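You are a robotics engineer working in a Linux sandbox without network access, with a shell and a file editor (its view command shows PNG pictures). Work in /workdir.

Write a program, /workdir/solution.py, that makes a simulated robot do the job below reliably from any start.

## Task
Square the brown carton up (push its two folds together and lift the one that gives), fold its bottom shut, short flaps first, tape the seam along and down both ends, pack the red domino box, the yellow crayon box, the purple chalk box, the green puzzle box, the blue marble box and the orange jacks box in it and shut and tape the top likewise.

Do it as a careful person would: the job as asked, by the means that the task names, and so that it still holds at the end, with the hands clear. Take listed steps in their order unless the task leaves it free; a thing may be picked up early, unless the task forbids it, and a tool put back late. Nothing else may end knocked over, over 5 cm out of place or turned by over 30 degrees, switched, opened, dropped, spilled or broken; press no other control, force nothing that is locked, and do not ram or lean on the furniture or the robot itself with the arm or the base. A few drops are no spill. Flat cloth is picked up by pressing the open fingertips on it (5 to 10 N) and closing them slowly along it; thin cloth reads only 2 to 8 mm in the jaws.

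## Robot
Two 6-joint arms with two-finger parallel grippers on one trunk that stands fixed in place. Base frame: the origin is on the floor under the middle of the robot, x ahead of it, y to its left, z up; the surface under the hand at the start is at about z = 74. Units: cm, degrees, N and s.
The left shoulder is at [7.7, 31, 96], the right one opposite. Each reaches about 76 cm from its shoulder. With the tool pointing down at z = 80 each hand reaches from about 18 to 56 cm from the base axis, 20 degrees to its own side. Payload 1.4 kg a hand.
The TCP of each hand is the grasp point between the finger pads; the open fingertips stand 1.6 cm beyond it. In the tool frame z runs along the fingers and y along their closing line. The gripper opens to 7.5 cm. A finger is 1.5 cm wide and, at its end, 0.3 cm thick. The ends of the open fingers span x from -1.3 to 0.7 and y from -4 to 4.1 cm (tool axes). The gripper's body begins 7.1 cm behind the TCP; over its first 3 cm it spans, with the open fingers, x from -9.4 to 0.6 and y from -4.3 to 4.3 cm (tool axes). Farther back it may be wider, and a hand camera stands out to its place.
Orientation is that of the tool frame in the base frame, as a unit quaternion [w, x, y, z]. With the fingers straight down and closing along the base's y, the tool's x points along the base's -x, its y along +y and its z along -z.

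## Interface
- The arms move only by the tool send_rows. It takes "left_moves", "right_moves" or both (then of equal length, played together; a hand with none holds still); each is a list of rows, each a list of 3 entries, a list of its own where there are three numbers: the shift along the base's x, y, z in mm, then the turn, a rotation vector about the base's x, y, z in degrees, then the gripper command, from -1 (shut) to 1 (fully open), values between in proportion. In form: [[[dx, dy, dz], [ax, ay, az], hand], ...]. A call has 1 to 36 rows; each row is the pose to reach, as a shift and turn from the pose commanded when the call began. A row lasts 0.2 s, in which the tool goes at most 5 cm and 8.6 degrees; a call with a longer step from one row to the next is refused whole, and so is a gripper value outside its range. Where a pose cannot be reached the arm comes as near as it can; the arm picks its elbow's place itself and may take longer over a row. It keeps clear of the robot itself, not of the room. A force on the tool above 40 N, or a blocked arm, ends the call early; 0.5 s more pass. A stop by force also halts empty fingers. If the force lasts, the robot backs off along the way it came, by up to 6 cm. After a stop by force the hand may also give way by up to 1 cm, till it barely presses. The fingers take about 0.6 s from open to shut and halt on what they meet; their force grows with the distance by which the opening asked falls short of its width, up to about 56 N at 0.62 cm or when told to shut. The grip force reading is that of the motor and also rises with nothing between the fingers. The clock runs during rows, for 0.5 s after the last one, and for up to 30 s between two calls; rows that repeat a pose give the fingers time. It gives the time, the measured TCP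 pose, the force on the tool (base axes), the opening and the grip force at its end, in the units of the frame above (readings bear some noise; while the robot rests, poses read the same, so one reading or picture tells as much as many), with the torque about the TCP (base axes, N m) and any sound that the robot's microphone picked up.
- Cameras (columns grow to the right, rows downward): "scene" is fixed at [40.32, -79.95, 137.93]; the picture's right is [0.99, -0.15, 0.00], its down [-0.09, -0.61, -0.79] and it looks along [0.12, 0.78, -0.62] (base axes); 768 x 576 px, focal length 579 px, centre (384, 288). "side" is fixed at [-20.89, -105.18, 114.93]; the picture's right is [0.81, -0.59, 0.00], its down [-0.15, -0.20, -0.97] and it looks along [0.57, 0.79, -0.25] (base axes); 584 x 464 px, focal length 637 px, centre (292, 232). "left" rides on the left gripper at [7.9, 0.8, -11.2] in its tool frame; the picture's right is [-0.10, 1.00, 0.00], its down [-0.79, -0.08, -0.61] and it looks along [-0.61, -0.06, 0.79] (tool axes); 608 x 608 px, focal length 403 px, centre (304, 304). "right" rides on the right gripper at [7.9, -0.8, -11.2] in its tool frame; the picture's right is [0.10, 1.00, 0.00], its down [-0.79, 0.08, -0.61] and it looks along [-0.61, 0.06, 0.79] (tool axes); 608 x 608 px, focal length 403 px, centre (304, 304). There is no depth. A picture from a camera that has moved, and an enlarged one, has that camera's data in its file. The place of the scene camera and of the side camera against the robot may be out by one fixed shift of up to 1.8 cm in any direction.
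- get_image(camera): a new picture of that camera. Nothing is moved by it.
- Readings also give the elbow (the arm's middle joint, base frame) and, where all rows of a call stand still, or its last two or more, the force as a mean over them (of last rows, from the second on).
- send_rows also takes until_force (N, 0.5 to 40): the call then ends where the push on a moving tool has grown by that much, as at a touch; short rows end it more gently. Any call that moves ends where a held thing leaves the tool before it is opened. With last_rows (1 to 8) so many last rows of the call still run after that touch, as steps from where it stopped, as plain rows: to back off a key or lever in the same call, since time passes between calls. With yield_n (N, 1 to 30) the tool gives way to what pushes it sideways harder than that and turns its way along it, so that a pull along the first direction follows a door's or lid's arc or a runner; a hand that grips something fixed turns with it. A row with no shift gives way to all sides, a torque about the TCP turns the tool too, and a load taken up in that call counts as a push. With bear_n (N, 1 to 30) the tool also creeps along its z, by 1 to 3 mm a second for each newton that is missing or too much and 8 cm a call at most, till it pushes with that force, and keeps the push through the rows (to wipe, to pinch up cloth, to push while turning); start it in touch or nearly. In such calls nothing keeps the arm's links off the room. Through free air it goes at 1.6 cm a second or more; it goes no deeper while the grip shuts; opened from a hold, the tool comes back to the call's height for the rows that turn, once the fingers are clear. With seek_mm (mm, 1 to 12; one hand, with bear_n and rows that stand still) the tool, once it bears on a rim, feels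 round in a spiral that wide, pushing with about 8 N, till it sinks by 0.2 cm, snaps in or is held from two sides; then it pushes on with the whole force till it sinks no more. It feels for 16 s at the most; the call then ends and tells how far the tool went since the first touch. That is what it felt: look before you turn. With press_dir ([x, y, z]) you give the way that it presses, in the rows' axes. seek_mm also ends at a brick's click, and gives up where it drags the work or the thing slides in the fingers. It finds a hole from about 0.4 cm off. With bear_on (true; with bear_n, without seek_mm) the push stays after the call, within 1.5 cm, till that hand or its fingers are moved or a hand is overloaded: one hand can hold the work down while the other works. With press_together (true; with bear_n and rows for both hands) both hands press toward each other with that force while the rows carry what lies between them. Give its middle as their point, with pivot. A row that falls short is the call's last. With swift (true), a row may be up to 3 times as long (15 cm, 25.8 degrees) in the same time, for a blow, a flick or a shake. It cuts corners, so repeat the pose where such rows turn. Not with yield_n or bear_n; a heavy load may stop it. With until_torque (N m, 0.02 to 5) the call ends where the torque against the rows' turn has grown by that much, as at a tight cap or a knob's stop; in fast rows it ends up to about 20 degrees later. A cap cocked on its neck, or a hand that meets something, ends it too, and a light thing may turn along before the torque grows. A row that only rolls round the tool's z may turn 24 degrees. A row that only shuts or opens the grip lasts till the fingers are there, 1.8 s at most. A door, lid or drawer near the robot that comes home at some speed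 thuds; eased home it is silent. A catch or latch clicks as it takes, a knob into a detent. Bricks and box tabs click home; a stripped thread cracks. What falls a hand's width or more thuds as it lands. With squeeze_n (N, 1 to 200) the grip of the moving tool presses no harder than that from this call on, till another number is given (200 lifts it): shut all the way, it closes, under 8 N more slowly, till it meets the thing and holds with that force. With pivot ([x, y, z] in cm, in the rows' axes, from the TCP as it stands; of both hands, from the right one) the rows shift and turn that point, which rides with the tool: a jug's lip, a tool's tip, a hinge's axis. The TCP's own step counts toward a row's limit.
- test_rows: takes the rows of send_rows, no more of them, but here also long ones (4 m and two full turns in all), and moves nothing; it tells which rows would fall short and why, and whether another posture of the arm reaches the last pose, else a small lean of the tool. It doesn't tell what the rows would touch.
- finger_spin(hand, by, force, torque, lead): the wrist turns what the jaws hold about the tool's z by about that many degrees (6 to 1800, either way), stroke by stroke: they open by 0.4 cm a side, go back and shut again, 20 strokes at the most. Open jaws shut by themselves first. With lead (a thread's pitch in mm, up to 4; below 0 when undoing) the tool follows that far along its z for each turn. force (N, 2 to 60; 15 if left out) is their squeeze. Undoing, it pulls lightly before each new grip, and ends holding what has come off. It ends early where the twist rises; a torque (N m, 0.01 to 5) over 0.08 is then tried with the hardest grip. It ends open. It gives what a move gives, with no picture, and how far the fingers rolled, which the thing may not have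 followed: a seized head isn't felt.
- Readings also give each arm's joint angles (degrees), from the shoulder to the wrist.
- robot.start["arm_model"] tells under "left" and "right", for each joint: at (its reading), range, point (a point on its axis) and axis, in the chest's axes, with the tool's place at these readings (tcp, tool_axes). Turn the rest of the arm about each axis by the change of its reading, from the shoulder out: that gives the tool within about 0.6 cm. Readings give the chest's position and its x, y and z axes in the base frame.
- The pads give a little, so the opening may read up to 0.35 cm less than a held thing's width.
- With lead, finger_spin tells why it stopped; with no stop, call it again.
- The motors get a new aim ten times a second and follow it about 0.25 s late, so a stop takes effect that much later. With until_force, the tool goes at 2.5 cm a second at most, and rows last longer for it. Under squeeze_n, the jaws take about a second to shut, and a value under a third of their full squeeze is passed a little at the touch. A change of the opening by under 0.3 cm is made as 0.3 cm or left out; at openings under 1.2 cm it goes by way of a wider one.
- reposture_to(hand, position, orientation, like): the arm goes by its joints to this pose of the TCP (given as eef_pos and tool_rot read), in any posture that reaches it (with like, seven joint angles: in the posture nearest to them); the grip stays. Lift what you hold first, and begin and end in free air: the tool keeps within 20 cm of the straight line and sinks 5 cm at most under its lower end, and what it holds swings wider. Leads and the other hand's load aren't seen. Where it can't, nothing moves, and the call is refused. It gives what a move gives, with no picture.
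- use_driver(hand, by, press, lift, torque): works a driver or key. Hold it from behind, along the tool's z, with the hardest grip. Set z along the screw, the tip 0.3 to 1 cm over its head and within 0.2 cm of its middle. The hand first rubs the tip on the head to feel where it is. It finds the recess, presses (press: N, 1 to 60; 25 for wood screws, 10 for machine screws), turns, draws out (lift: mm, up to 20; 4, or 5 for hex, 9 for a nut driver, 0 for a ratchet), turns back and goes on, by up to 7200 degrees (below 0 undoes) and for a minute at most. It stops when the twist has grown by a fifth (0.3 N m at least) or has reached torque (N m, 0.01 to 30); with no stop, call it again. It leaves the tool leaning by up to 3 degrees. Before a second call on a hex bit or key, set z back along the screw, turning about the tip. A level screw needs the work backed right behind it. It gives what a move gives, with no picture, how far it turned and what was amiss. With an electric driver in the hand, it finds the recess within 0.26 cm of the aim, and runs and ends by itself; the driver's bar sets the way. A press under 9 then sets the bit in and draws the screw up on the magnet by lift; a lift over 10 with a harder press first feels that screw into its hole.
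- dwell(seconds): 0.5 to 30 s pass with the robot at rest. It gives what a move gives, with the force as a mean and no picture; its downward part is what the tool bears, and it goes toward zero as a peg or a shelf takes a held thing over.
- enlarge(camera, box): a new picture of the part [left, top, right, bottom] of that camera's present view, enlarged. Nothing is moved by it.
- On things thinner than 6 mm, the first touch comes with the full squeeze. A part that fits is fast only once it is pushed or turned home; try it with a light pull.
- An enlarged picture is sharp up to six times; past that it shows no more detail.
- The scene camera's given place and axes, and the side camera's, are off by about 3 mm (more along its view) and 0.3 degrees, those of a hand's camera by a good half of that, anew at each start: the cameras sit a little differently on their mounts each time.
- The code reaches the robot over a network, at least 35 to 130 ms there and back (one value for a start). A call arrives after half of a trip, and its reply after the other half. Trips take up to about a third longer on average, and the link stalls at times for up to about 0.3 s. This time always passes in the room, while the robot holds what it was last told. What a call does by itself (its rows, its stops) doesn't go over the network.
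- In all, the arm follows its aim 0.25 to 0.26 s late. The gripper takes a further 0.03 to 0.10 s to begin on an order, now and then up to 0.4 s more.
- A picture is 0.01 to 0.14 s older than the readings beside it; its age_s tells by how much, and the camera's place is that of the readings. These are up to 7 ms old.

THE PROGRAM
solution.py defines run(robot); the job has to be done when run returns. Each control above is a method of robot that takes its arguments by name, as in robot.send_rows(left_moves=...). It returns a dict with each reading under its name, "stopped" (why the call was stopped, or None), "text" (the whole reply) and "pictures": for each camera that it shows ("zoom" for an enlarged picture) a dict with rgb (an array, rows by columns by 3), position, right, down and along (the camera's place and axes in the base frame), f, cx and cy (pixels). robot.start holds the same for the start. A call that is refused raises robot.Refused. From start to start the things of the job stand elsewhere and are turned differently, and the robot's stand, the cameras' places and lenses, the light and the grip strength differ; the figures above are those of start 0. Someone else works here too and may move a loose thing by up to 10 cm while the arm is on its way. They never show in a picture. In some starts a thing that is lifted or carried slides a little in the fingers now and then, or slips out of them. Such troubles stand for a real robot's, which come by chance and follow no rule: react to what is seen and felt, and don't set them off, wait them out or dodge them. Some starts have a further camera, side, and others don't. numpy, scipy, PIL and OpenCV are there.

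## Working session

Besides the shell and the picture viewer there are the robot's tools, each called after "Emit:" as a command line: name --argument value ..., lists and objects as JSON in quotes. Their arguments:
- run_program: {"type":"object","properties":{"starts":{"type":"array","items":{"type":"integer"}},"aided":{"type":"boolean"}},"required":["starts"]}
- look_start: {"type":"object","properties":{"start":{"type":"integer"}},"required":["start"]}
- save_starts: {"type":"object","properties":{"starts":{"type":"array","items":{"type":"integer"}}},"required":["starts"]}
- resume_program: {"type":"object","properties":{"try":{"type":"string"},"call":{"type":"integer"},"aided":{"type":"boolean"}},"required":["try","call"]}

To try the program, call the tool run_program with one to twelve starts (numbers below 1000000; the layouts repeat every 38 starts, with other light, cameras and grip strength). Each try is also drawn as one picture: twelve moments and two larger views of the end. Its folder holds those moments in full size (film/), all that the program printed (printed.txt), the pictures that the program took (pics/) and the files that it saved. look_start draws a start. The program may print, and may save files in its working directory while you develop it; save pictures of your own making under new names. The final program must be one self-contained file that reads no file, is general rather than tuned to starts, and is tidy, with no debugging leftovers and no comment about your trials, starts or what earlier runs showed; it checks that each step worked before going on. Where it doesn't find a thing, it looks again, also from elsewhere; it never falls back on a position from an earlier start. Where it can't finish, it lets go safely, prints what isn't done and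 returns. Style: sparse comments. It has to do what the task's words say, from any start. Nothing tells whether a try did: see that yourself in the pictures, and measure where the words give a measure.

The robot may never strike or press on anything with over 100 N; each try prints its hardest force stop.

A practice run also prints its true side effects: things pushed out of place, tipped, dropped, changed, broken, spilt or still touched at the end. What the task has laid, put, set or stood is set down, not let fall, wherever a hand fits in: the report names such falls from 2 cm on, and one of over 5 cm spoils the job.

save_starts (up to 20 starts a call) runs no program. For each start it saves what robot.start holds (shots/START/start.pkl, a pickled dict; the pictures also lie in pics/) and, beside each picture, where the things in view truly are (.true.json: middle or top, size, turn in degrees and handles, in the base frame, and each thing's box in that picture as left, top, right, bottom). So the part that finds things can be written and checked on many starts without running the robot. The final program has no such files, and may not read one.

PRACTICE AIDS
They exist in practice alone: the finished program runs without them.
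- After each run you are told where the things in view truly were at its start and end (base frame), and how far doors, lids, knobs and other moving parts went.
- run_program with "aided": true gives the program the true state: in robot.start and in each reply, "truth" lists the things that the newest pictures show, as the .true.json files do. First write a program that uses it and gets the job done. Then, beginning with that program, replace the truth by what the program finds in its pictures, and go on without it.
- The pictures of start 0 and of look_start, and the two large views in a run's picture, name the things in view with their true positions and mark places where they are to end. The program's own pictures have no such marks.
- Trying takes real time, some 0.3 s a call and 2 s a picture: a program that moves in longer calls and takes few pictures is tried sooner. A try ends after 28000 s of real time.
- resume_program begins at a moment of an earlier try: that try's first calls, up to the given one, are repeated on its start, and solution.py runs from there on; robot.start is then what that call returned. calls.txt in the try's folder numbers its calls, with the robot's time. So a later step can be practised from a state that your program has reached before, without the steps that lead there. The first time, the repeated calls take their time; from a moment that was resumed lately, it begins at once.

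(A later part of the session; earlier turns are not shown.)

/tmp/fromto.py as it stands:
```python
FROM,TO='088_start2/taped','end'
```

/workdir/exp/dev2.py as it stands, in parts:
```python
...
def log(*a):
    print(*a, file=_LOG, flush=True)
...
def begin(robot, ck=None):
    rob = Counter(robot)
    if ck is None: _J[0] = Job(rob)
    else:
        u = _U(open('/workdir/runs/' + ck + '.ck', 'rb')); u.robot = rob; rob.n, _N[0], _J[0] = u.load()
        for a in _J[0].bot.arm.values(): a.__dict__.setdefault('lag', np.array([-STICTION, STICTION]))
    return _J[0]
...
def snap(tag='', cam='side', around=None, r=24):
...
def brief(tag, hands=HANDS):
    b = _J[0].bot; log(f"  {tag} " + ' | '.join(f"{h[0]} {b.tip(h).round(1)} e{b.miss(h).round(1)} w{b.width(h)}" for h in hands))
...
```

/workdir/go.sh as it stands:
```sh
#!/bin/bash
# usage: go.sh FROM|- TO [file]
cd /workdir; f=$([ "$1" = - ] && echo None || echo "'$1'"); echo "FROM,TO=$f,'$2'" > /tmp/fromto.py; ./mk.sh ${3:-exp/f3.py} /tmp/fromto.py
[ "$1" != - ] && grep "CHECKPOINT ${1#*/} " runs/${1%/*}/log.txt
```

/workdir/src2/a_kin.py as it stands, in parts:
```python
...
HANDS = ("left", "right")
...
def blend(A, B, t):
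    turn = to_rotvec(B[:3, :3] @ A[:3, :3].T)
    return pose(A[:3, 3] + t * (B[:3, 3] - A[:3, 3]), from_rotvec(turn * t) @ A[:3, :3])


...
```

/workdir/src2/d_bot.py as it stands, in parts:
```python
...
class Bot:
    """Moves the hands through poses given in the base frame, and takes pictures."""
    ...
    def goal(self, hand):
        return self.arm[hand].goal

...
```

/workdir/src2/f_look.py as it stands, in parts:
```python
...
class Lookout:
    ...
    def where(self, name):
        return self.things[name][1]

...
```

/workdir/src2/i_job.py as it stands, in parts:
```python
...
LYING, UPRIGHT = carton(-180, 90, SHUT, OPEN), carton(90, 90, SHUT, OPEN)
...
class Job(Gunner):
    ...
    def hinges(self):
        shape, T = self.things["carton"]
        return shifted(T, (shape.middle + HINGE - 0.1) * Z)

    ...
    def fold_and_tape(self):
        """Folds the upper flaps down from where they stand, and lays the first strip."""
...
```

```bash
cd /workdir && cat exp/dev2.py exp/f3.py mk.sh l.sh o.sh v.sh dry.sh
```

```text
# ---- development helpers
import json, pickle, time, os, traceback
np.set_printoptions(precision=2, suppress=True, linewidth=200)
_LOG = open('log.txt', 'a'); _TR = open('trace.txt', 'a'); _JL = open('joints.pk', 'ab'); DRY = False; _J = [None]; _N = [0]; _T = {}; _T0 = time.time()
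def log(*a):
    print(*a, file=_LOG, flush=True)
def origin(skip=()):
    skip=(*skip,'creep')
    fs = [f for f in traceback.extract_stack() if f.filename.endswith('solution.py') and not f.name.startswith(('_', '<', 'origin')) and f.name not in skip]
    return '>'.join(f'{f.name}:{f.lineno}' for f in fs[-2:])
class Counter:
    def __init__(self, robot, n=0):
        self._r, self.n, self.start, self.Refused = robot, n, robot.start, robot.Refused
    def __getattr__(self, name):
        f = getattr(self._r, name)
        def g(**k):
            self.n += 1; r = f(**k)
            if not DRY and name in ('send_rows', 'dwell') and _J[0]:
                b = _J[0].bot; old, b.last = b.last, r
                pickle.dump((self.n, name, k, {h: (a.nominal.ik(a.sent)[0], b.joints(h), a.way.copy(), a.trim.copy(), a.push.copy(), a.weight) for h, a in b.arm.items()}), _JL); _JL.flush(); b.last = old
            if r.get('truth') and r.get('pictures'): _T.update({t['name']: dict(t, n=self.n) for t in r['truth']})
            return r
        return g
class _P(pickle.Pickler):
    def persistent_id(self, o):
        if isinstance(o, type) and globals().get(o.__name__) is o and o.__module__ == Bot.__module__: return o.__name__
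        if isinstance(o, Counter): return 'robot'
class _U(pickle.Unpickler):
    def persistent_load(self, k): return self.robot if k == 'robot' else globals()[k]
def checkpoint(j, name):
    if DRY: log('#', name); return
    with open(name + '.ck', 'wb') as f: _P(f).dump((j.bot.robot.n, _N[0], j))
    log(f'CHECKPOINT {name} call {j.bot.robot.n} t {j.bot.last["clock"]} real {time.time()-_T0:.0f}')
def begin(robot, ck=None):
    rob = Counter(robot)
    if ck is None: _J[0] = Job(rob)
    else:
        u = _U(open('/workdir/runs/' + ck + '.ck', 'rb')); u.robot = rob; rob.n, _N[0], _J[0] = u.load()
        for a in _J[0].bot.arm.values(): a.__dict__.setdefault('lag', np.array([-STICTION, STICTION]))
    return _J[0]
def fresh(): return {k: t for k, t in _T.items() if t['n'] >= _J[0].bot.robot.n - 3}
def flaps(T): return {''.join(w[0] for w in k.split()[2:]): t['now'] for k, t in T.items() if k.startswith('brown carton') and 'now' in t}
def cshort(T=None):
    T = fresh() if T is None else T; f = flaps(T); c = T.get('brown carton'); w = f.get('lw', f.get('rw', 180 - f['bw'] if 'bw' in f else None))
    return (f"{c['centre']} yaw {c['yaw']} tilt {c['tilt']}" if c else '-') + f' wall {w} ' + ' '.join(f'{k}={v:.0f}' for k, v in sorted(f.items()) if k.endswith('f') and abs(v) > 2)
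def keep(v, tag):
    _N[0] += 1; name = f's{_N[0]:03d}_{tag}_{v.camera}'; cv2.imwrite(name + '.png', v.raw[..., ::-1]); j = _J[0]
    with open(name + '.pk', 'wb') as f: _P(f).dump(dict(T=v.T, f=v.f, c=v.centre, free=np.packbits(v.free > .5), gains=j.bot.gains.get(v.camera), things={k: t for k, t in j.things.items()}, truth=fresh(), camera=v.camera))
_view = Bot.view
def _viewed(self, camera, around=None, radius=0.0, picture=None):
    picture = picture or self.picture(camera, around, radius); v = _view(self, camera, picture=picture); v.raw = picture['rgb']
    if not DRY: keep(v, origin(('view', 'glance', 'sweep', 'snap')).split('>')[-1].split(':')[0])
    return v
Bot.view = _viewed
def snap(tag='', cam='side', around=None, r=24):
    j = _J[0]; b = j.bot
    if DRY: return
    if cam == 'side' and not hasattr(b, 'side'):
        try: b.side = b.robot.get_image(camera='side')['pictures']['side']
        except Exception: b.side = None
    if cam == 'side' and b.side is None: cam = 'scene'
    around = j.where('carton')[:3, 3] + 11 * Z if around is None else np.asarray(around, float)
    if cam == 'side':
        old, b.scene = b.scene, b.side; whole = View(b.side, camera_pose(b.side)); b.scene = old
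        H, W = whole.free.shape; s = whole.f * r / np.linalg.norm(around - whole.T[:3, 3]); uv = whole.project(around)
        p = b.robot.enlarge(camera='side', box=[int(c) for c in (max(0, uv[0] - s * 4 / 3), max(0, uv[1] - s), min(W, uv[0] + s * 4 / 3), min(H, uv[1] + s))])['pictures']['zoom']
    else: p = b.picture(cam, around, r)
    _N[0] += 1; cv2.imwrite(f's{_N[0]:03d}_{tag}_snap.png', p['rgb'][..., ::-1]); log('  TRUE', tag, cshort())
def brief(tag, hands=HANDS):
    b = _J[0].bot; log(f"  {tag} " + ' | '.join(f"{h[0]} {b.tip(h).round(1)} e{b.miss(h).round(1)} w{b.width(h)}" for h in hands))
def show(T): return f'({T[0,3]:.1f},{T[1,3]:.1f},{yaw_of(T):.0f})'
_send = Bot.send
def _sent(self, rows, opening=None, **o):
    why = _send(self, rows, opening, **o)
    if not DRY:
        print(self.robot.n, origin(('play', 'move', 'press')), *[f"{h[0]} {self.tip(h).round(1)} e{self.miss(h).round(1)} r{gap(self.read(h), self.goal(h))[1]:.0f} w{self.width(h)}" + (f" p{self.arm[h].push.round(0)}" if np.any(self.arm[h].push) else '') for h in HANDS if h in rows or np.any(self.arm[h].push)], *[l for l in self.last['text'].splitlines() if l.startswith('heard')], file=_TR, flush=True)
    if why: log('  !! STOP', origin(('play', 'move', 'press', 'settle', 'travel')), why[:130])
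    return why
Bot.send = _sent
_play = Bot.play
def _played(self, poses, push=None, **o):
    for h, path in poses.items():
        ms = [self.arm[h].ik(T) for T in path]; i = int(np.argmin([m[1] for m in ms]))
        if ms[i][1] < -1: log('  !! REACH', origin(('play', 'move', 'press', 'settle')), h, path[i][:3, 3], ms[i][0].round(0), round(ms[i][1], 1))
    return _play(self, poses, push, **o)
Bot.play = _played
_see = Lookout.see_carton
def _seen(self, shapes=None, guess=None, *a, **k):
    g = self.where('carton') if guess is None else guess; views = _see(self, shapes, guess, *a, **k); sh, T = self.things['carton']
    if not DRY:
        s = Sighting(views, sh, T, (.2,)); log(f'  see {origin(("see_carton",))} {show(g)}->{show(T)} r{sh.roll} w{sh.wall} n{s.count} sh{s.share:.2f} sc{s.score:.2f} v{len(views)} |', cshort())
    return views
Lookout.see_carton = _seen
_adjust = adjust
def adjust(bot, fits, T):
    U, m = _adjust(bot, fits, T); log('  cal', ''.join(v.camera[0] for v, _ in fits), m.round(0).astype(int), show(U), bot.arm['left'].offset.round(1), bot.arm['right'].offset.round(1)); return U, m
def true_of(name):
    return next((t for k, t in _T.items() if k.startswith(name if name != 'gun' else 'red tape gun') and (name == 'gun' or k.endswith('box'))), None)
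def report(j):
    out = []
    for k, (s, T) in j.things.items():
        t = true_of(k) if k in TOYS or k == 'gun' else None
        if t and k == 'gun': T = T @ pose((-4.0, -.8, 0))
        out.append(f'{k}{show(T)}' + (f'e{(T[:2,3]-t["centre"][:2]).round(1)}{wrap(yaw_of(T)-t["yaw"],180):.0f}' if t else ''))
    log('  ', ' '.join(out))
_Failure_init = Failure.__init__
def _failing(self, *a):
    _Failure_init(self, *a); log('  !! FAIL', origin(('expect', 'play', 'move', 'press', 'settle')), str(a[0])[:100] if a else '')
Failure.__init__ = _failing
_run = run
def run(robot):
    try: main(robot)
    except Exception as e:
        log('ABORT', repr(e)[:200], [(f.name, f.lineno) for f in traceback.extract_tb(e.__traceback__)][1:])
        if not DRY and 'carton' in _J[0].things: snap('abort', r=30)
def watch(fn, every=1, split=0, r=24):
    """after each move made by the function fn: log the truth and keep a picture"""
    old = Bot.move; k = [0]
    def move(self, *a, **o):
        hands = [h for h in HANDS if h in o]; line = sys._getframe(1).f_lineno
        if sys._getframe(1).f_code.co_name != fn: return old(self, *a, **o)
        parts = [o]
        if split and all(isinstance(o[h], list) for h in hands): parts = [{**o, **{h: o[h][i] for h in hands}} for i in range(len(o[hands[0]]))]
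        elif split and not any(isinstance(o[h], list) for h in hands) and any(np.any(self.arm[h].push) for h in hands):
            n = max(1, int(max(gap(self.goal(h), o[h])[0] for h in hands) / split)); parts = [{**o, **{h: blend(self.goal(h), o[h], (i + 1) / n) for h in hands}} for i in range(n)]
        for p in parts:
            old(self, *a, **p)
            if not DRY and any(np.any(self.arm[h].push) for h in HANDS):
                k[0] += 1
                if k[0] % every == 0: snap(f'{fn}{line}', r=r); brief('    ')
    Bot.move = move
import sys
def watch2(fn, r=26, parts=3):
    """after each move made by fn (lists of waypoints in a few parts): log the truth and keep a picture"""
    old = Bot.move
    def move(self, *a, **o):
        if sys._getframe(1).f_code.co_name != fn or DRY: return old(self, *a, **o)
        hands = [h for h in HANDS if h in o]; n = max(len(o[h]) if isinstance(o[h], list) else 1 for h in hands)
        for ix in np.array_split(np.arange(n), min(parts, n)):
            old(self, *a, **{**o, **{h: [o[h][i] for i in ix] for h in hands if isinstance(o[h], list)}})
            snap(f'{fn}{sys._getframe(1).f_lineno}', r=r); brief('    ', hands)
    Bot.move = move

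_tape_seen = Gunner.tape_seen
def _tseen(self, B, view):
    r = [6, 22] if DRY else _tape_seen(self, B, view); log('  tape', np.round(r, 1), 'rips', self.bot.heard.count('rip'), 'snap' in self.bot.heard); return r
Gunner.tape_seen = _tseen
_held = Gunner.see_gun_held
def _hseen(self):
    if DRY: return
    a = self.bot.arm['right']; g = a.grip; _held(self); G = self.bot.read('right') @ inv(a.grip); t = true_of('gun')
    log('  held', difference(g, a.grip).round(1), 'mid', apply(G, (-4, -.8, 2.9)).round(1), 'tilt %.0f' % np.degrees(np.arccos(G[2, 2])), t and (t['centre'], t['tilt']))
Gunner.see_gun_held = _hseen
def toys(j, n):
    t = true_of(n)
    if t: log('  TOY', n, apply(inv(j.where('carton')), t['centre']).round(1), round(wrap(t['yaw'] - yaw_of(j.where('carton')), 180)), t['tilt'])
NAMES=['cal','survey','room','square','stand','half','turned','taped','upright',*TOYS,'half2','turned2','taped2','end']
def main(robot):
    j=begin(robot,FROM); steps=dict(zip(NAMES,j.steps())); name=FROM and FROM.split('/')[1]
    if FROM: j.held={h:(*t,None,5.5)[:4] for h,t in j.held.items()}; sh=j.things['carton'][0]; j.things['carton']=(UPRIGHT if sh.roll==90 and name in ('upright','back',*TOYS) else sh),j.where('carton'); sh.__dict__.setdefault('flaps',(0,0,0))
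    for name in NAMES[NAMES.index({'back':'orange'}.get(name,name))+1 if FROM else 0:NAMES.index(TO)+1]:
        j.persist(steps[name][1])
        if name in ('survey','room','end'): report(j)
        if name in TOYS: toys(j,name)
        if name=='room': log('  spot',j.spot)
        checkpoint(j,name)
    if TO=='end': j.leave(); log('DONE')
#!/bin/bash
# usage: mk.sh exp/file.py  -> solution.py = src2/*.py + dev2 + file
cd /workdir; cat src2/*.py exp/dev2.py "$@" > solution.py; python3 -m py_compile solution.py && echo built
#!/bin/bash
cd /workdir; d=$(ls -d runs/* | tail -1); for f in ${d%%_*}_*/log.txt; do echo $f; grep -v "${1:-^$}" $f | cut -c1-230; done
#!/bin/bash
# usage: o.sh cols width n1 n2 ... (picture numbers of the last run; RUN=dir to choose)
cd /workdir; d=${RUN:-$(ls -d runs/* | tail -1)}; c=$1; w=$2; shift 2; fs=""; for n in "$@"; do fs="$fs $(ls $d/s$(printf %03d $n)_*.png)"; done; python3 dev/ov.py $c $w $fs
#!/bin/bash
# usage: v.sh cols width [glob] [rundir]
cd /workdir; rm -f pics/a.png; d=${4:-$(ls -d runs/* | tail -1)}; python3 dev/mont.py pics/a.png $1 $2 $(ls $d/s${3:-*}.png) 2>/dev/null
#!/bin/bash
cd /workdir; python3 dev/dry.py "$@" 2>&1 | cut -c1-210 | awk '/^[0-9]+:/{printf "\n%s %s ",$1,($0 ~ /\{.+\}/)?substr($0,index($0,"{")):""; next}{gsub(/  !! /,""); printf "| %s ",substr($0,1,130)}' | cut -c1-330; echo
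```

```bash
cd /workdir && grep -n "^def \|^class \|^    def \|^[A-Z_, ]* = " src2/a_kin.py src2/b_see.py | cut -c1-170
```

```text
src2/a_kin.py:14:X, Y, Z = np.eye(3)
src2/a_kin.py:15:TABLE = 74.0
src2/a_kin.py:16:HANDS = ("left", "right")
src2/a_kin.py:17:OTHER = {"left": "right", "right": "left"}
src2/a_kin.py:18:DOWN = np.diag([-1.0, 1.0, -1.0])
src2/a_kin.py:19:Q_LOW = np.array([-148.0, -88, 2, -88, 2, -118])
src2/a_kin.py:20:Q_HIGH = np.array([173.0, 118, 175, 88, 178, 118])
src2/a_kin.py:21:UPPER, FORE, FORE_BEND, WRIST = 26.4, 25.224, 13.76, 7.4
src2/a_kin.py:22:TCP_FROM_WRIST = np.array([4.4, 0, 16.63])
src2/a_kin.py:23:STIFFNESS = np.array([80.0, 80, 80, 10, 10, 10])  # N m/rad
src2/a_kin.py:24:STICTION = np.array([0.3, 1.2, 0.7, 0.9, 1.1, 1.0])  # degrees
src2/a_kin.py:25:FINGERTIP = np.array([0, 0, 1.6])
src2/a_kin.py:28:class Failure(Exception):
src2/a_kin.py:32:class Moved(Failure):
src2/a_kin.py:36:def expect(condition, complaint):
src2/a_kin.py:41:def vec(*a):
src2/a_kin.py:45:def unit(v):
src2/a_kin.py:49:def sind(a):
src2/a_kin.py:53:def cosd(a):
src2/a_kin.py:57:def atand(y, x):
src2/a_kin.py:61:def wrap(a, period=360.0):
src2/a_kin.py:65:def rot(axis, deg):
src2/a_kin.py:69:def from_rotvec(deg):
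src2/a_kin.py:73:def to_rotvec(R):
src2/a_kin.py:77:def pose(p=(0, 0, 0), R=np.eye(3)):
src2/a_kin.py:78:    T = np.eye(4)
src2/a_kin.py:83:def inv(T):
src2/a_kin.py:87:def apply(T, pts):
src2/a_kin.py:91:def shifted(T, d):
src2/a_kin.py:95:def turned(T, R, about):
src2/a_kin.py:99:def blend(A, B, t):
src2/a_kin.py:104:def gap(A, B):
src2/a_kin.py:108:def aim(z, x):
src2/a_kin.py:115:def placed(x, y, yaw, z=TABLE):
src2/a_kin.py:119:def yaw_of(T):
src2/a_kin.py:123:def nudged(T, x):
src2/a_kin.py:128:def leaning(toward, deg):
src2/a_kin.py:133:def reaching(p, R, point=FINGERTIP):
src2/a_kin.py:138:class Linkage:
src2/a_kin.py:141:    def __init__(self, hand):
src2/a_kin.py:146:    def base(self):
src2/a_kin.py:149:    def chain(self, q):
src2/a_kin.py:159:        R = Rp @ rot(X, s * (q[4] - 90)) @ rot(Z, s * q[5]) @ DOWN
src2/a_kin.py:162:    def fk(self, q):
src2/a_kin.py:165:    def ik(self, T):
src2/a_kin.py:170:        M = rot(Z, -yaw) @ T[:3, :3] @ DOWN
src2/a_kin.py:181:    def margin(self, *poses):
src2/a_kin.py:184:    def give(self, q, force, point):
src2/a_kin.py:194:    def eased(self, T, point=FINGERTIP, margin=3.0):
src2/a_kin.py:200:            U = turned(T, rot(across, -deg), p)
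src2/b_see.py:6:COLOURS = {"card": (37, 10, 0.25, 0.57), "table": (201, 14, 0.12, 0.38), "red": (1, 11, 0.38, 1.1),
src2/b_see.py:10:SHADED_CARD = (53, 16, 0.14, 0.4, 0.48)
src2/b_see.py:11:CELLS = np.stack(np.meshgrid(np.arange(10, 95, 0.5), np.arange(-95, 75, 0.5), [TABLE], indexing="ij"), -1)[:, :, 0]
src2/b_see.py:14:class Prism:
src2/b_see.py:17:    def __init__(self, outline, low, high, colour, T=np.eye(4)):
src2/b_see.py:28:    def outside(self, pts):
src2/b_see.py:31:    def hides(self, pts, eye):
src2/b_see.py:37:def block(xs, ys, zs, colour, T=np.eye(4)):
src2/b_see.py:42:def disc(centre, radius, zs, colour):
src2/b_see.py:47:class Shape:
src2/b_see.py:50:    def __init__(self, parts, spacing):
src2/b_see.py:66:    def hides(self, pts, eye):
src2/b_see.py:69:    def seen_from(self, eye):
src2/b_see.py:81:    def clearance(self, pts):
src2/b_see.py:85:class View:
src2/b_see.py:88:    def __init__(self, picture, T):
src2/b_see.py:93:    def cast(self):
src2/b_see.py:106:    def develop(self, gains):
src2/b_see.py:111:    def project(self, pts, T=None):
src2/b_see.py:115:    def on_level(self, pixels, z):
src2/b_see.py:120:    def cover(self, pts, radius):
src2/b_see.py:128:    def likeness(self, colour):
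src2/b_see.py:142:    def sample(self, image, pixels):
src2/b_see.py:148:    def agreement(self, shape, T, shifts, blur):
src2/b_see.py:161:    def edges(self, shape, T, reach):
src2/b_see.py:189:def robust_fit(residuals, x, scale, prior=None):
src2/b_see.py:193:        J = np.column_stack([(residuals(x + d) - r) / 1e-3 for d in 1e-3 * np.eye(len(x))])
src2/b_see.py:202:def slid(T, x):
src2/b_see.py:207:class Sighting:
src2/b_see.py:210:    def __init__(self, views, shape, T, reaches=(0.8, 0.5, 0.3, 0.2), move=slid, doubt=(3.0, 3.0, 30.0)):
src2/b_see.py:217:                U = move(T, x)
src2/b_see.py:233:def locate(views, shape, guess, reach, turn):
src2/b_see.py:244:                U = slid(T, (0, 0, yaw))
src2/b_see.py:258:def from_above(view, colour, height=0.0):
src2/b_see.py:265:def spots(view, colour, height, size, count):
src2/b_see.py:272:class Tabletop:
src2/b_see.py:275:    def __init__(self, views):
src2/b_see.py:286:    def inset(self, pts):
```

```bash
cd /workdir && awk '/CHECKPOINT orange/{p=1} p' runs/088_start1/log.txt | cut -c1-220; awk '$1>1024 && $1<1110' runs/088_start1/trace.txt | cut -c1-170 | sed -n 1,70p
```

```text
CHECKPOINT orange call 1024 t 1688.9 real 1587
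  see slide:1538>clamp:1516 (43.0,-13.0,-90)->(43.1,-13.4,-92) r90 w90 n819 sh0.65 sc0.35 v3 | [35.8, -12.7, 78.7] yaw 87.0 tilt 90 wall 87.4 rbf=90
  see fold_and_tape:2137>fold_short_flaps:1976 (43.1,-13.4,-92)->(43.1,-13.2,-94) r90 w90 n447 sh0.60 sc0.37 v3 | [35.8, -12.7, 78.7] yaw 87.0 tilt 90 wall 87.4 lbf=90 ltf=64 rbf=90 rtf=65
  !! STOP fold_and_tape:2138>fold_far_flap:2036 stopped in row 9 (right hand): the force on the tool passed its limit at 44 N (the readings are from after the stop); the commande
  !! FAIL fold_and_tape:2138>fold_far_flap:2036 stopped in row 9 (right hand): the force on the tool passed its limit at 44 N (the readings are from
  see persist:2252>recover:2244 (43.1,-13.2,-94)->(40.6,-12.8,-99) r90 w90 n328 sh0.82 sc0.41 v1 | [33.3, -11.4, 78.7] yaw 80.0 tilt 90 wall 88.2 bbf=90 ltf=64 rbf=90 rtf=65
  see slide:1538>clamp:1516 (43.0,-13.0,-90)->(41.4,-13.0,-95) r90 w90 n381 sh0.81 sc0.46 v1 | [34.2, -12.1, 78.7] yaw 84.0 tilt 90 wall 88.2 fbf=90 lbf=90 ltf=64 rtf=65
  see fold_and_tape:2138>fold_far_flap:2062 (41.4,-13.0,-95)->(39.9,-9.6,-94) r90 w90 n137 sh0.91 sc0.52 v1 | [32.5, -8.8, 78.7] yaw 86.0 tilt 90 wall 89.5 bbf=90 btf=90 lbf=90 ltf=90 rtf=90
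  see fold_and_tape:2139>fold_near_flap:2089 (39.9,-9.6,-94)->(39.9,-9.5,-94) r90 w90 n465 sh0.65 sc0.55 v2 | [32.5, -8.8, 78.7] yaw 86.0 tilt 90 wall 89.5 btf=52 fbf=90 ftf=10 ltf=87 rbf=90 rtf=87
  held [ 0.1  0.1  0.4 -0.9  4.3 -2.1] mid [ 38.4 -35.8  92.1] tilt 94 ([38.3, -35.2, 91.4], 91)
  !! FAIL tape_half:2113>strip:1682 the roller is not on the carton
  see persist:2252>recover:2244 (39.9,-9.5,-94)->(43.0,-9.6,-79) r90 w90 n781 sh0.60 sc0.30 v3 | [35.7, -10.9, 78.7] yaw 101.0 tilt 90 wall 89.5 btf=43 fbf=90 lbf=90 ltf=86 rbf=90 rtf=87
  see slide:1538>clamp:1516 (43.0,-13.0,-90)->(43.6,-12.9,-90) r90 w90 n756 sh0.61 sc0.38 v3 | [36.1, -12.6, 78.7] yaw 90.0 tilt 90 wall 89.5 btf=43 fbf=90 ltf=86 rbf=90 rtf=87
  held [-0.2 -0.   0.2  0.8 -0.2 -0.7] mid [ 43.8 -39.3  91.9] tilt 90 ([43.9, -38.7, 91.3], 91)
  held [ 0.  -0.   0.1  0.3 -4.8 -0.4] mid [ 42.3 -42.1 102. ] tilt 86 ([42.4, -41.3, 101.5], 86)
  see fold_and_tape:2140>tape_half:2119 (43.6,-12.9,-90)->(44.2,-9.4,-93) r90 w90 n219 sh0.67 sc0.51 v2 | [36.7, -9.0, 78.7] yaw 87.0 tilt 90 wall 89.5 bbf=90 btf=42 fbf=90 rbf=90 rtf=128
  tape [0.8 0.8] rips 2 True
  !! FAIL take:1224>plan:1608 the tape gun has moved
  see persist:2252>recover:2244 (44.2,-9.4,-93)->(44.1,-9.8,-93) r90 w90 n840 sh0.60 sc0.33 v3 | [36.7, -9.0, 78.7] yaw 87.0 tilt 90 wall 89.5 btf=42 fbf=90 lbf=90 ltf=86 rbf=90 rtf=87
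  !! FAIL fold_and_tape:2133>stage_gun:1591 there is no place within reach for the tape gun
  see persist:2252>recover:2244 (44.1,-9.8,-93)->(44.0,-9.8,-93) r90 w90 n842 sh0.62 sc0.29 v3 | [36.7, -9.0, 78.7] yaw 87.0 tilt 90 wall 89.5 btf=42 fbf=90 lbf=90 ltf=86 rbf=90 rtf=87
  !! FAIL fold_and_tape:2133>stage_gun:1591 there is no place within reach for the tape gun
ABORT Failure('there is no place within reach for the tape gun') [('main', 2454), ('persist', 2253), ('fold_and_tape', 2133), ('stage_gun', 1591), ('expect', 38)]
  TRUE abort [36.7, -9.0, 78.7] yaw 87.0 tilt 90 wall 89.5 btf=42 fbf=90 lbf=90 ltf=86 rbf=90 rtf=87
1025 clamp:1502>jaws:803 l [ 32.8  22.2 100.3] e[-0.4 -0.1  0. ] r0 w0.0 r [ 39.3 -27.7  92. ] e[-0.   0.1 -0.2] r0 w0.0
1026 approach:1417>travel:858 l [ 40.5 -12.2  83. ] e[ 0.4 -0.1 -0.1] r0 w0.0
1027 approach:1417>travel:858 r [ 38.3 -40.7  83. ] e[-0.2 -0.1 -0. ] r1 w0.0
1033 slide:1538>clamp:1504 l [ 40.6 -13.2  78.3] e[ 0.5 -0.1  0.3] r1 w0.0 r [ 38.5 -39.8  78.1] e[-0.1 -0.2  0.1] r1 w0.0
1034 clamp:1505>settle:778 l [ 39.6 -12.5  77.3] e[-0.4  0.5 -0.7] r2 w0.0 r [ 38.5 -39.5  78.1] e[-0.   0.1  0.1] r0 w0.0
1035 clamp:1505>settle:778 l [ 40.3 -13.2  78.2] e[ 0.2 -0.2  0.2] r1 w0.0
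1036 clamp:1505>settle:778 l [ 39.6 -12.8  77.5] e[-0.4  0.2 -0.5] r1 w0.0
1037 slide:1538>clamp:1506 l [ 39.5 -14.7  78.6] e[-0.5 -0.2  0.6] r1 w0.0 p[-0. -6. -0.] r [ 38.3 -37.6  77.8] e[-0.3  0.4 -0.2] r2 w0.0 p[ 0.  6. -0.]
1038 slide:1538>clamp:1510 l [41.  -8.5 77.7] e[-0.5 -0.3 -0.4] r1 w0.0 p[-0. -6. -0.] r [ 40.6 -31.3  77.8] e[-0.2 -0.2 -0.2] r1 w0.0 p[ 0.  6. -0.]
1039 slide:1538>clamp:1510 l [42.6 -1.8 77.6] e[-0.4 -0.2 -0.4] r1 w0.0 p[ 0. -6. -0.] r [ 42.6 -24.7  77.8] e[-0.4 -0.2 -0.2] r1 w0.0 p[-0.  6. -0.]
1040 slide:1538>clamp:1513 l [42.6 -1.6 77.6] e[-0.8 -0.2 -0.5] r1 w0.0 p[ 0. -6. -0.] r [ 43.7 -24.5  78.2] e[ 0.3 -0.1  0.1] r1 w0.0 p[-0.  6. -0.]
1041 slide:1538>clamp:1514 l [42.4 -1.1 77.4] e[-0.6 -0.1 -0.7] r1 w0.0 r [ 43.4 -25.   78. ] e[ 0.4  0.1 -0. ] r1 w0.0
1042 slide:1538>clamp:1515 l [43.   1.2 82.7] e[ 0.  -0.1 -0.3] r0 w0.0 r [ 43.1 -27.2  82.7] e[ 0.1  0.1 -0.3] r0 w0.0
1043 stand_back:885>travel:858 l [ 30.3  15.3 100.6] e[-0.  -0.2  0.3] r1 w0.0
1044 stand_back:885>travel:858 r [ 24.  -20.3 100.2] e[ 0.  -0.   0.1] r0 w0.0
1046 glance:1056>travel:858 l [41.7  3.1 98. ] e[ 0.4 -0.  -0. ] r1 w0.0
1049 glance:1056>travel:858 r [ 33.3 -17.6 101.6] e[ 0.  -0.   0.1] r1 w0.0
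1052 push_short_flaps:1993>jaws:803 l [41.7  3.1 98. ] e[ 0.4 -0.1  0. ] r1 w4.95 r [ 33.4 -17.7 101.6] e[ 0.1 -0.1  0.1] r1 w4.95
1053 approach:1417>travel:858 l [43.4  1.8 88.2] e[-0.3  0.2 -0.5] r1 w4.95
1054 approach:1417>travel:858 r [ 42.6 -28.3  88.4] e[ 0.1  0.  -0.3] r0 w4.95
1060 push_short_flaps:1995>settle:778 l [44.   1.5 88.9] e[ 0.4 -0.1  0.2] r1 w4.95 r [ 42.5 -28.4  88.5] e[-0.  -0.  -0.2] r0 w4.95
1061 push_short_flaps:1995>settle:778 l [43.8  1.6 88.7] e[ 0.2 -0.1 -0. ] r0 w4.95
1062 fold_short_flaps:1975>push_short_flaps:1996 l [43.6 -1.7 88.8] e[0.1 0.1 0.2] r1 w4.95 r [ 42.5 -24.8  88.2] e[-0.1  0.  -0.5] r1 w4.95
1063 fold_short_flaps:1975>push_short_flaps:1999 l [43.9 -2.9 89. ] e[0.5 0.2 0.4] r1 w4.95 p[-0. -2. -0.] r [ 42.5 -23.8  88.3] e[-0.2 -0.2 -0.4] r1 w4.95 p[ 0.  2. -0.]
1064 fold_short_flaps:1975>push_short_flaps:1999 l [44.  -4.3 88.5] e[0.6 0.3 0.3] r1 w4.95 p[-0. -2. -1.] r [ 42.6 -22.6  87.9] e[-0.2 -0.5 -0.4] r0 w4.95 p[ 0.  2. -1.]
1065 fold_short_flaps:1975>push_short_flaps:1999 l [44.  -6.  87.5] e[0.7 0.  0.1] r2 w4.95 p[-0. -2. -2.] r [ 42.6 -21.3  86.8] e[-0.2 -0.6 -0.6] r1 w4.95 p[ 0.  2. -2.]
1066 fold_short_flaps:1975>push_short_flaps:1999 l [44.  -7.  86.5] e[0.7 0.1 0.3] r1 w4.95 p[-0. -2. -3.] r [ 42.6 -20.5  85.9] e[-0.2 -0.9 -0.2] r2 w4.95 p[ 0.  2. -3.]
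1067 fold_short_flaps:1975>push_short_flaps:1999 l [44.  -7.9 84.8] e[ 0.7 -0.   0. ] r1 w4.95 p[-0. -1. -4.] r [ 42.6 -19.8  84.8] e[-0.3 -1.   0. ] r2 w4.95 p[ 0.  1. -
1069 fold_short_flaps:1975>push_short_flaps:1999 l [43.9 -8.1 82.7] e[ 0.7  0.1 -0.5] r1 w4.95 p[ 0.  0. -5.] r [ 42.6 -19.5  83.1] e[-0.3 -1.  -0. ] r2 w4.95 p[-0. -0. -
1071 fold_short_flaps:1975>push_short_flaps:1999 l [43.5 -7.6 80.9] e[ 0.2  0.4 -0.7] r1 w4.95 p[ 0.  2. -5.] r [ 42.7 -19.   81.5] e[-0.2 -0.3 -0. ] r1 w4.95 p[-0. -2. -
1073 fold_short_flaps:1975>push_short_flaps:1999 l [43.3 -6.9 79.7] e[-0.   0.8 -0.7] r1 w4.95 p[ 0.  2. -4.] r [ 42.6 -19.4  80.3] e[-0.2 -0.4 -0.1] r0 w4.95 p[-0. -2. -
1074 fold_short_flaps:1975>push_short_flaps:2005 l [43.1 -6.7 85.2] e[-0.2  0.4 -1. ] r1 w4.95 r [ 43.  -19.8  85.7] e[ 0.2 -0.2 -0.5] r1 w4.95
1075 fold_short_flaps:1975>push_short_flaps:2006 l [43.4 -4.9 91.3] e[ 0.   0.2 -0.4] r0 w4.95 r [ 42.9 -21.4  91.3] e[ 0.1  0.2 -0.3] r1 w4.95
1081 fold_far_flap:2027>jaws:803 l [43.3 -4.9 91.3] e[-0.1  0.3 -0.4] r1 w5.97 r [ 43.  -21.4  91.4] e[ 0.2  0.1 -0.2] r0 w5.97
1082 fold_and_tape:2138>fold_far_flap:2028 l [50.9 -7.8 93.8] e[0.4 0.1 0.4] r1 w5.97 r [ 49.6 -19.5  93. ] e[-0.1 -0.1 -0.3] r1 w5.97
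1083 fold_far_flap:2029>settle:778 l [50.5 -7.6 92.6] e[-0.   0.2 -0.8] r1 w5.97 r [ 49.8 -19.5  93. ] e[ 0.  -0.1 -0.3] r0 w5.97
1084 fold_far_flap:2029>settle:778 l [50.5 -8.  93. ] e[ 0.  -0.2 -0.3] r0 w5.97 r [ 50.1 -19.5  93.5] e[ 0.3 -0.1  0.1] r0 w5.97
1085 fold_far_flap:2029>settle:778 l [50.5 -8.  93.2] e[ 0.  -0.1 -0.1] r0 w5.97 r [ 49.8 -19.6  93.2] e[ 0.1 -0.1 -0.2] r0 w5.97
1086 fold_and_tape:2138>fold_far_flap:2030 l [50.5 -7.9 87.9] e[-0.2 -0.  -0.2] r0 w5.97 r [ 50.  -19.6  88.7] e[ 0.  -0.1  0.7] r1 w5.97
1087 fold_and_tape:2138>fold_far_flap:2031 l [50.4 -8.2 85. ] e[-0.2 -0.4  0.6] r1 w5.97 r [ 49.8 -19.5  85.4] e[-0.1 -0.1  0.9] r1 w5.97
1088 fold_far_flap:2032>settle:778 l [50.7 -8.1 85.1] e[ 0.  -0.2  0.6] r1 w5.97 r [ 49.9 -19.5  84.6] e[-0.  -0.   0.1] r0 w5.97
1089 fold_and_tape:2138>fold_far_flap:2033 l [51.3 -8.3 84.7] e[ 0.5 -0.4  0.8] r2 w1.52 r [ 50.8 -19.5  84.4] e[ 0.7 -0.1  0.4] r2 w1.52
1090 fold_far_flap:2034>jaws:803 l [50.3 -8.3 85.1] e[-0.5 -0.5  1.1] r3 w0.36 r [ 49.8 -19.6  84.7] e[-0.3 -0.1  0.8] r2 w0.46
1091 fold_and_tape:2138>fold_far_flap:2036 l [48.4 -8.4 87.9] e[0. 0. 0.] r0 w1.09 r [ 47.8 -19.6  87.5] e[0. 0. 0.] r0 w1.06
1092 let_go:1304>jaws:803 l [48.2 -8.5 88.2] e[-0.1 -0.1  0.3] r1 w3.0
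1093 recover:2233>let_go:1306 l [48.7 -8.7 89.1] e[ 0.4 -0.2  0.9] r1 w3.0
1094 let_go:1304>jaws:803 r [ 47.8 -19.7  86.8] e[ 0.  -0.1 -0.7] r2 w2.97
1095 recover:2233>let_go:1306 r [ 47.9 -19.8  86.7] e[ 0.1 -0.1 -0.1] r0 w2.97
1096 let_go:1308>back_off:796 l [48.1 -7.2 92.8] e[ 0.3 -0.  -1.3] r2 w3.0
1097 let_go:1308>back_off:796 r [ 46.8 -21.   90.4] e[-0.1  0.1 -1.4] r2 w2.97
1099 stand_back:885>travel:858 r [ 24.  -20.5 100.1] e[ 0.  -0.2  0. ] r0 w2.97
1101 clamp:1502>jaws:803 l [48.2 -7.2 93. ] e[ 0.5 -0.  -1. ] r1 w0.0 r [ 24.  -20.4 100.2] e[ 0.  -0.1  0.1] r0 w0.0
1103 approach:1417>travel:858 l [42.9  1.4 82.2] e[-0.1  0.2 -0.8] r1 w0.0
1104 approach:1417>travel:858 r [ 37.9 -27.   83. ] e[-0.3 -0.1 -0. ] r1 w0.0
```

```bash
cd /workdir && ls runs/088_start1/s*.png | tail -62 | head -40 | xargs -n1 basename | tr '\n' ' '; grep -n "fold_far_flap" runs/088_start1/trace.txt | head -24 | cut -c1-200;  grep  "fold_far_flap" runs/088_start2/trace.txt | sed -n 2,14p | cut -c1-200
```

```text
s151_approach_right.png s152_look_inside_right.png s153_see_carton_scene.png s154_see_carton_left.png s155_take_left.png s156_take_right.png s157_take_right.png s158_approach_scene.png s159_approach_right.png s160_look_inside_right.png s161_see_carton_scene.png s162_see_carton_left.png s163_approach_scene.png s164_approach_left.png s165_approach_right.png s166_see_carton_scene.png s167_see_carton_left.png s168_see_carton_right.png s169_approach_scene.png s170_approach_left.png s171_approach_right.png s172_see_carton_scene.png s173_see_carton_left.png s174_see_carton_right.png s175_see_carton_scene.png s176_approach_scene.png s177_approach_left.png s178_approach_right.png s179_see_carton_scene.png s180_see_carton_scene.png s181_see_carton_scene.png s182_see_carton_right.png s183_take_right.png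 s184_see_gun_held_right.png s185_see_gun_held_scene.png s186_see_carton_scene.png s187_see_carton_left.png s188_see_carton_right.png s189_approach_scene.png s190_approach_left.png 173:258 fold_far_flap:2027>jaws:803 l [44.2 -4.7 98.5] e[ 0.1 -0.1 -0.6] r1 w6.01 r [ 44.5 -20.9  99.2] e[0.3 0.2 0.1] r0 w5.97
174:259 fold_and_tape:2138>fold_far_flap:2028 l [ 51.   -6.7 100.9] e[0.1 0.1 0.1] r0 w6.01 r [ 51.3 -18.5 100.6] e[ 0.1 -0.1 -0.2] r1 w5.97
175:260 fold_far_flap:2029>settle:778 r [ 51.4 -18.6 100.7] e[ 0.2 -0.2 -0.1] r1 w5.97
176:261 fold_far_flap:2029>settle:778 r [ 51.1 -18.4 100.5] e[-0.1 -0.  -0.3] r0 w5.97
177:262 fold_far_flap:2029>settle:778 r [ 51.3 -18.3 100.6] e[-0.   0.1 -0.2] r0 w5.97
178:263 fold_and_tape:2138>fold_far_flap:2030 l [51.6 -6.8 96. ] e[0.4 0.  0.5] r1 w6.01 r [ 51.3 -18.3  95.2] e[-0.2  0.1 -0.3] r1 w5.97
179:264 fold_and_tape:2138>fold_far_flap:2031 l [51.5 -6.7 91.8] e[ 0.4  0.1 -0.2] r0 w5.97 r [ 51.2 -17.9  92.2] e[-0.2  0.5  0.3] r1 w5.97
180:265 fold_far_flap:2032>settle:778 l [51.3 -7.  91.9] e[ 0.2 -0.2 -0. ] r1 w5.97 r [ 51.4 -18.3  92. ] e[-0.1  0.1  0.1] r1 w5.97
181:266 fold_and_tape:2138>fold_far_flap:2033 l [51.6 -7.  91.8] e[ 0.3 -0.2  0.4] r1 w1.42 r [ 52.5 -18.5  91.9] e[ 0.9 -0.1  0.5] r3 w1.55
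182:267 fold_far_flap:2034>jaws:803 l [51.5 -7.  91.8] e[ 0.2 -0.2  0.3] r1 w0.3 r [ 52.3 -18.6  91.9] e[ 0.7 -0.2  0.4] r2 w0.3
183:268 fold_and_tape:2138>fold_far_flap:2036 l [50.  -7.3 94. ] e[-0.8 -0.5  2.8] r4 w2.18 p[-0. -0. -2.] r [ 50.8 -18.5  94.1] e[-0.4 -0.1  3. ] r2 w2.57 p[-0. -0. -2.]
184:269 fold_and_tape:2138>fold_far_flap:2037 l [50.8 -7.3 93.7] e[-0.  -0.5  2.5] r3 w2.15 r [ 51.4 -18.6  93.7] e[ 0.3 -0.2  2.5] r3 w2.51 p[-0. -0. -5.]
185:271 fold_far_flap:2038>send:710 l [47.1 -4.9 93.4] e[-0.  -0.4 -0.7] r1 w1.98 r [ 50.9 -18.6  91.9] e[-0.3 -0.2  0.8] r1 w0.33 p[-0. -0. -5.]
186:271 fold_and_tape:2138>fold_far_flap:2038 l [47.1 -4.9 93.4] e[-0.  -0.4 -0.7] r1 w1.98 r [ 50.9 -18.6  91.9] e[-0.3 -0.2  0.8] r1 w0.33 p[-0. -0. -5.]
187:272 fold_far_flap:2044>settle:778 l [47.  -4.6 93.9] e[-0.1 -0.1 -0.3] r0 w1.98 r [ 50.9 -18.6  91.9] e[-0.3 -0.2  0.8] r1 w0.33 p[-0. -0. -5.]
188:273 fold_far_flap:2045>jaws:803 l [47.1 -4.6 94.1] e[ 0.  -0.1 -0. ] r1 w0.3 r [ 50.9 -18.6  91.9] e[-0.3 -0.2  0.7] r1 w0.33 p[-0. -0. -5.]
189:274 fold_and_tape:2138>fold_far_flap:2047 l [47.  -4.6 93.8] e[-0.1 -0.1 -0.3] r1 w0.3 p[-0. -0. -6.] r [ 51.  -18.6  92. ] e[-0.2 -0.2  0.9] r1 w0.33
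190:275 fold_far_flap:2049>jaws:803 l [47.  -4.4 93.6] e[-0.1  0.1 -0.5] r2 w0.3 p[-0. -0. -6.] r [ 51.4 -18.5  92.6] e[ 0.2 -0.1  1.4] r3 w2.05
191:276 fold_and_tape:2138>fold_far_flap:2050 l [46.9 -4.4 93.7] e[-0.1  0.1 -0.4] r3 w0.3 p[-0. -0. -6.] r [ 46.3 -23.2  99.6] e[1.6 0.7 3.1] r7 w2.01
192:277 fold_and_tape:2138>fold_far_flap:2051 l [45.9 -4.8 91.7] e[-0.2 -0.2 -0.5] r2 w0.3 p[-0. -0. -7.]
193:278 fold_far_flap:2052>jaws:803 l [45.9 -4.8 91.7] e[-0.2 -0.2 -0.5] r1 w0.3 p[-0. -0. -7.] r [ 46.4 -23.3  99.7] e[1.7 0.6 3.2] r7 w0.0
194:279 fold_and_tape:2138>fold_far_flap:2053 l [45.9 -4.8 91.7] e[-0.2 -0.2 -0.5] r1 w0.3 p[-0. -0. -7.] r [ 50.4 -14.  100.3] e[2.8 0.2 4.2] r9 w0.0
195:280 fold_far_flap:2054>settle:778 l [45.9 -4.8 91.6] e[-0.2 -0.2 -0.5] r1 w0.3 p[-0. -0. -7.] r [ 48.8 -13.8  97.8] e[1.3 0.4 1.7] r4 w0.0
196:281 fold_far_flap:2054>settle:778 l [45.9 -4.8 91.6] e[-0.2 -0.2 -0.5] r1 w0.3 p[-0. -0. -7.] r [ 48.2 -14.   96.8] e[0.6 0.2 0.7] r2 w0.0
262 fold_and_tape:2138>fold_far_flap:2028 l [ 50.4  -6.6 100.7] e[-0.   0.4 -0.1] r1 w6.01 r [ 50.8 -18.5 100.8] e[-0.   0.1  0. ] r1 w5.97
263 fold_far_flap:2029>settle:778 l [ 50.4  -6.9 100.9] e[0.  0.1 0.1] r0 w6.01
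264 fold_and_tape:2138>fold_far_flap:2030 l [50.7 -6.9 95.4] e[ 0.   0.1 -0.1] r0 w6.01 r [ 51.1 -18.5  95.1] e[ 0.1  0.  -0.4] r0 w5.97
265 fold_and_tape:2138>fold_far_flap:2031 l [50.7 -7.  91.5] e[ 0.1 -0.  -0.4] r1 w6.01 r [ 51.  -18.5  91.9] e[0.  0.1 0. ] r1 w5.97
266 fold_far_flap:2032>settle:778 l [50.6 -7.1 91.7] e[ 0.  -0.1 -0.2] r0 w6.01
267 fold_and_tape:2138>fold_far_flap:2033 l [50.9 -7.3 91.7] e[ 0.2 -0.3  0.3] r1 w1.49 r [ 51.3 -18.5  91.8] e[0.1 0.1 0.4] r1 w1.49
268 fold_far_flap:2034>jaws:803 l [50.4 -7.1 91.7] e[-0.4 -0.2  0.2] r1 w0.46 r [ 50.7 -18.4  91.7] e[-0.4  0.1  0.3] r1 w0.36
269 fold_and_tape:2138>fold_far_flap:2036 l [50.4 -7.1 93.9] e[ 0.1 -0.1  2.7] r2 w1.91 p[-0. -0. -2.] r [ 51.  -18.1  94.1] e[0.3 0.5 2.9] r3 w2.11 p[-0. -0. -2.]
271 fold_far_flap:2037>send:710 l [50.2 -6.9 92.3] e[-0.1  0.1  1.2] r1 w1.98 r [ 50.4 -18.6  91.3] e[-0.3 -0.   0.2] r0 w0.3 p[-0. -0. -5.]
271 fold_and_tape:2138>fold_far_flap:2037 l [50.2 -6.9 92.3] e[-0.1  0.1  1.2] r1 w1.98 r [ 50.4 -18.6  91.3] e[-0.3 -0.   0.2] r0 w0.3 p[-0. -0. -5.]
272 fold_and_tape:2138>fold_far_flap:2038 l [46.2 -5.  94. ] e[-0.4 -0.3 -0.2] r1 w1.98 r [ 50.4 -18.6  91.3] e[-0.3  0.   0.1] r0 w0.3 p[-0. -0. -5.]
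273 fold_far_flap:2044>settle:778 l [46.5 -4.7 94.3] e[-0.1 -0.   0.1] r0 w1.98 r [ 50.4 -18.6  91.3] e[-0.3  0.   0.1] r0 w0.3 p[-0. -0. -5.]
274 fold_far_flap:2045>jaws:803 l [46.5 -4.7 94.3] e[-0.1 -0.   0.2] r1 w0.3 r [ 50.4 -18.6  91.3] e[-0.4  0.   0.1] r0 w0.3 p[-0. -0. -5.]
```

```bash
cd /workdir && cat > exp/x1.py <<'EOF'
def main(robot):
    j=begin(robot,FROM); b=j.bot; j.things['carton']=UPRIGHT,j.where('carton')
    old=Bot.move
    def move(self,*a,**o):
        if sys._getframe(1).f_code.co_name=='fold_far_flap' and o.get('turn')==3:
            B=j.hinges(); start={h:self.goal(h) for h in HANDS}
            snap('f',cam='scene',r=16)
            for t in (.25,.5,.75,1):
                try: old(self,**{**o,**{h:blend(start[h],o[h],t) for h in HANDS}})
                finally:
                    snap('f',cam='scene',r=16); snap('f',r=16); brief(str(t)); log([self.last[h+k] for h in HANDS for k in ('_contact_force','_wrist_torque','_grasp_force')])
            raise KeyError
        return old(self,*a,**o)
    Bot.move=move
    j.fold_and_tape()
EOF
./go.sh 088_start1/orange end exp/x1.py
```

```text
built
CHECKPOINT orange call 1024 t 1688.9 real 1587
```

Emit:
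resume_program --try "088_start1" --call 1024 --aided true

```text
start 1: the program ran to its end; ended at 1898 s after 132 calls; force stops 0; side effects: post carton back top is still touched; post carton left top is still touched; picture: runs/090_start1/film.png
truly, at the start (base frame, cm): brown carton middle [47.9, -14.0, 74.2], turned -74.0 degrees; red domino box middle [34.4, 3.5, 75.7], turned -158.0 degrees; brown carton inside top [44.1, -15.1, 81.8], turned -74.0 degrees; yellow crayon box middle [45.2, 7.4, 75.1], turned 91.0 degrees; purple chalk box middle [55.9, 6.6, 75.3], turned 82.0 degrees; green puzzle box middle [64.9, 20.5, 75.8], turned 129.0 degrees; blue marble box middle [43.5, 23.9, 75.8], turned 42.0 degrees; orange jacks box middle [68.6, 4.9, 75.5], turned 124.0 degrees; brown carton left bottom flap middle [39.3, -12.8, 74.8], turned to 0.0 degrees (shut 90.0, open 0.0); brown carton front bottom flap middle [39.8, -16.3, 74.2], turned to 0.0 degrees (shut 90.0, open 0.0); brown carton back bottom flap middle [43.9, -30.7, 75.1], turned to 0.0 degrees (shut 90.0, open 0.0); brown carton left wall middle [47.0, -10.7, 74.8], turned to 2.0 degrees (shut 90.0, open 0.0); brown carton right bottom flap middle [45.2, -34.0, 74.4], turned to -0.0 degrees (shut 90.0, open 0.0); brown carton back wall middle [52.0, -28.5, 75.1], turned to 178.0 degrees (shut 90.0, open 0.0); brown carton left top flap middle [54.6, -8.5, 74.8], turned to 0.0 degrees (shut 90.0, open 0.0); brown carton right wall middle [52.9, -31.9, 74.4], turned to 2.0 degrees (shut 90.0, open 0.0)
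truly, at the end (base frame, cm): brown carton middle [37.0, -11.5, 78.7], turned 79.0 degrees; red domino box middle [49.1, -9.0, 76.4], turned -102.0 degrees; yellow crayon box middle [42.5, -7.7, 75.8], turned -102.0 degrees; blue marble box middle [41.2, -12.2, 78.9], turned -103.0 degrees; orange jacks box middle [47.6, -13.5, 79.7], turned 77.0 degrees; brown carton back top flap middle [52.0, -13.8, 87.1], turned to 4.0 degrees (shut 90.0, open 0.0); brown carton right top flap middle [46.1, -5.4, 83.9], turned to 75.0 degrees (shut 90.0, open 0.0); brown carton left top flap middle [43.2, -20.1, 83.9], turned to 74.8 degrees (shut 90.0, open 0.0); brown carton back wall middle [52.2, -13.9, 78.7], turned to 91.9 degrees (shut 90.0, open 0.0); brown carton left wall middle [42.6, -23.7, 78.7], turned to 88.1 degrees (shut 90.0, open 0.0); brown carton right wall middle [46.7, -1.7, 78.7], turned to 88.1 degrees (shut 90.0, open 0.0); brown carton back bottom flap middle [48.5, -13.2, 74.2], turned to 90.0 degrees (shut 90.0, open 0.0); brown carton right bottom flap middle [46.1, -5.5, 74.5], turned to 89.7 degrees (shut 90.0, open 0.0); brown carton front top flap middle [36.9, -11.5, 87.1], turned to -1.4 degrees (shut 90.0, open 0.0); brown carton front bottom flap middle [40.8, -12.2, 74.2], turned to 90.0 degrees (shut 90.0, open 0.0); leaflet middle [80.2, -23.4, 87.3], turned -91.0 degrees
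truly, parts that move: brown carton left bottom flap turns from 90 (shut) to 0 (open) degrees: 0 at the start, 0 to 120 on the way, 89.7 at the end; brown carton front bottom flap turns from 90 (shut) to 0 (open) degrees: 0 at the start, 0 to 90.3 on the way, 90 at the end; brown carton back bottom flap turns from 90 (shut) to 0 (open) degrees: 0 at the start, -1.5 to 90.3 on the way, 90 at the end; brown carton left wall turns from 90 (shut) to 0 (open) degrees: 2 at the start, 2 to 135 on the way, 88.1 at the end; brown carton right bottom flap turns from 90 (shut) to 0 (open) degrees: -0 at the start, -0 to 125.2 on the way, 89.7 at the end; brown carton back wall turns from 90 (shut) to 0 (open) degrees: 178 at the start, 45 to 178 on the way, 91.9 at the end; brown carton left top flap turns from 90 (shut) to 0 (open) degrees: 0 at the start, -0.6 to 125.7 on the way, 74.8 at the end; brown carton right wall turns from 90 (shut) to 0 (open) degrees: 2 at the start, 2 to 135 on the way, 88.1 at the end
```

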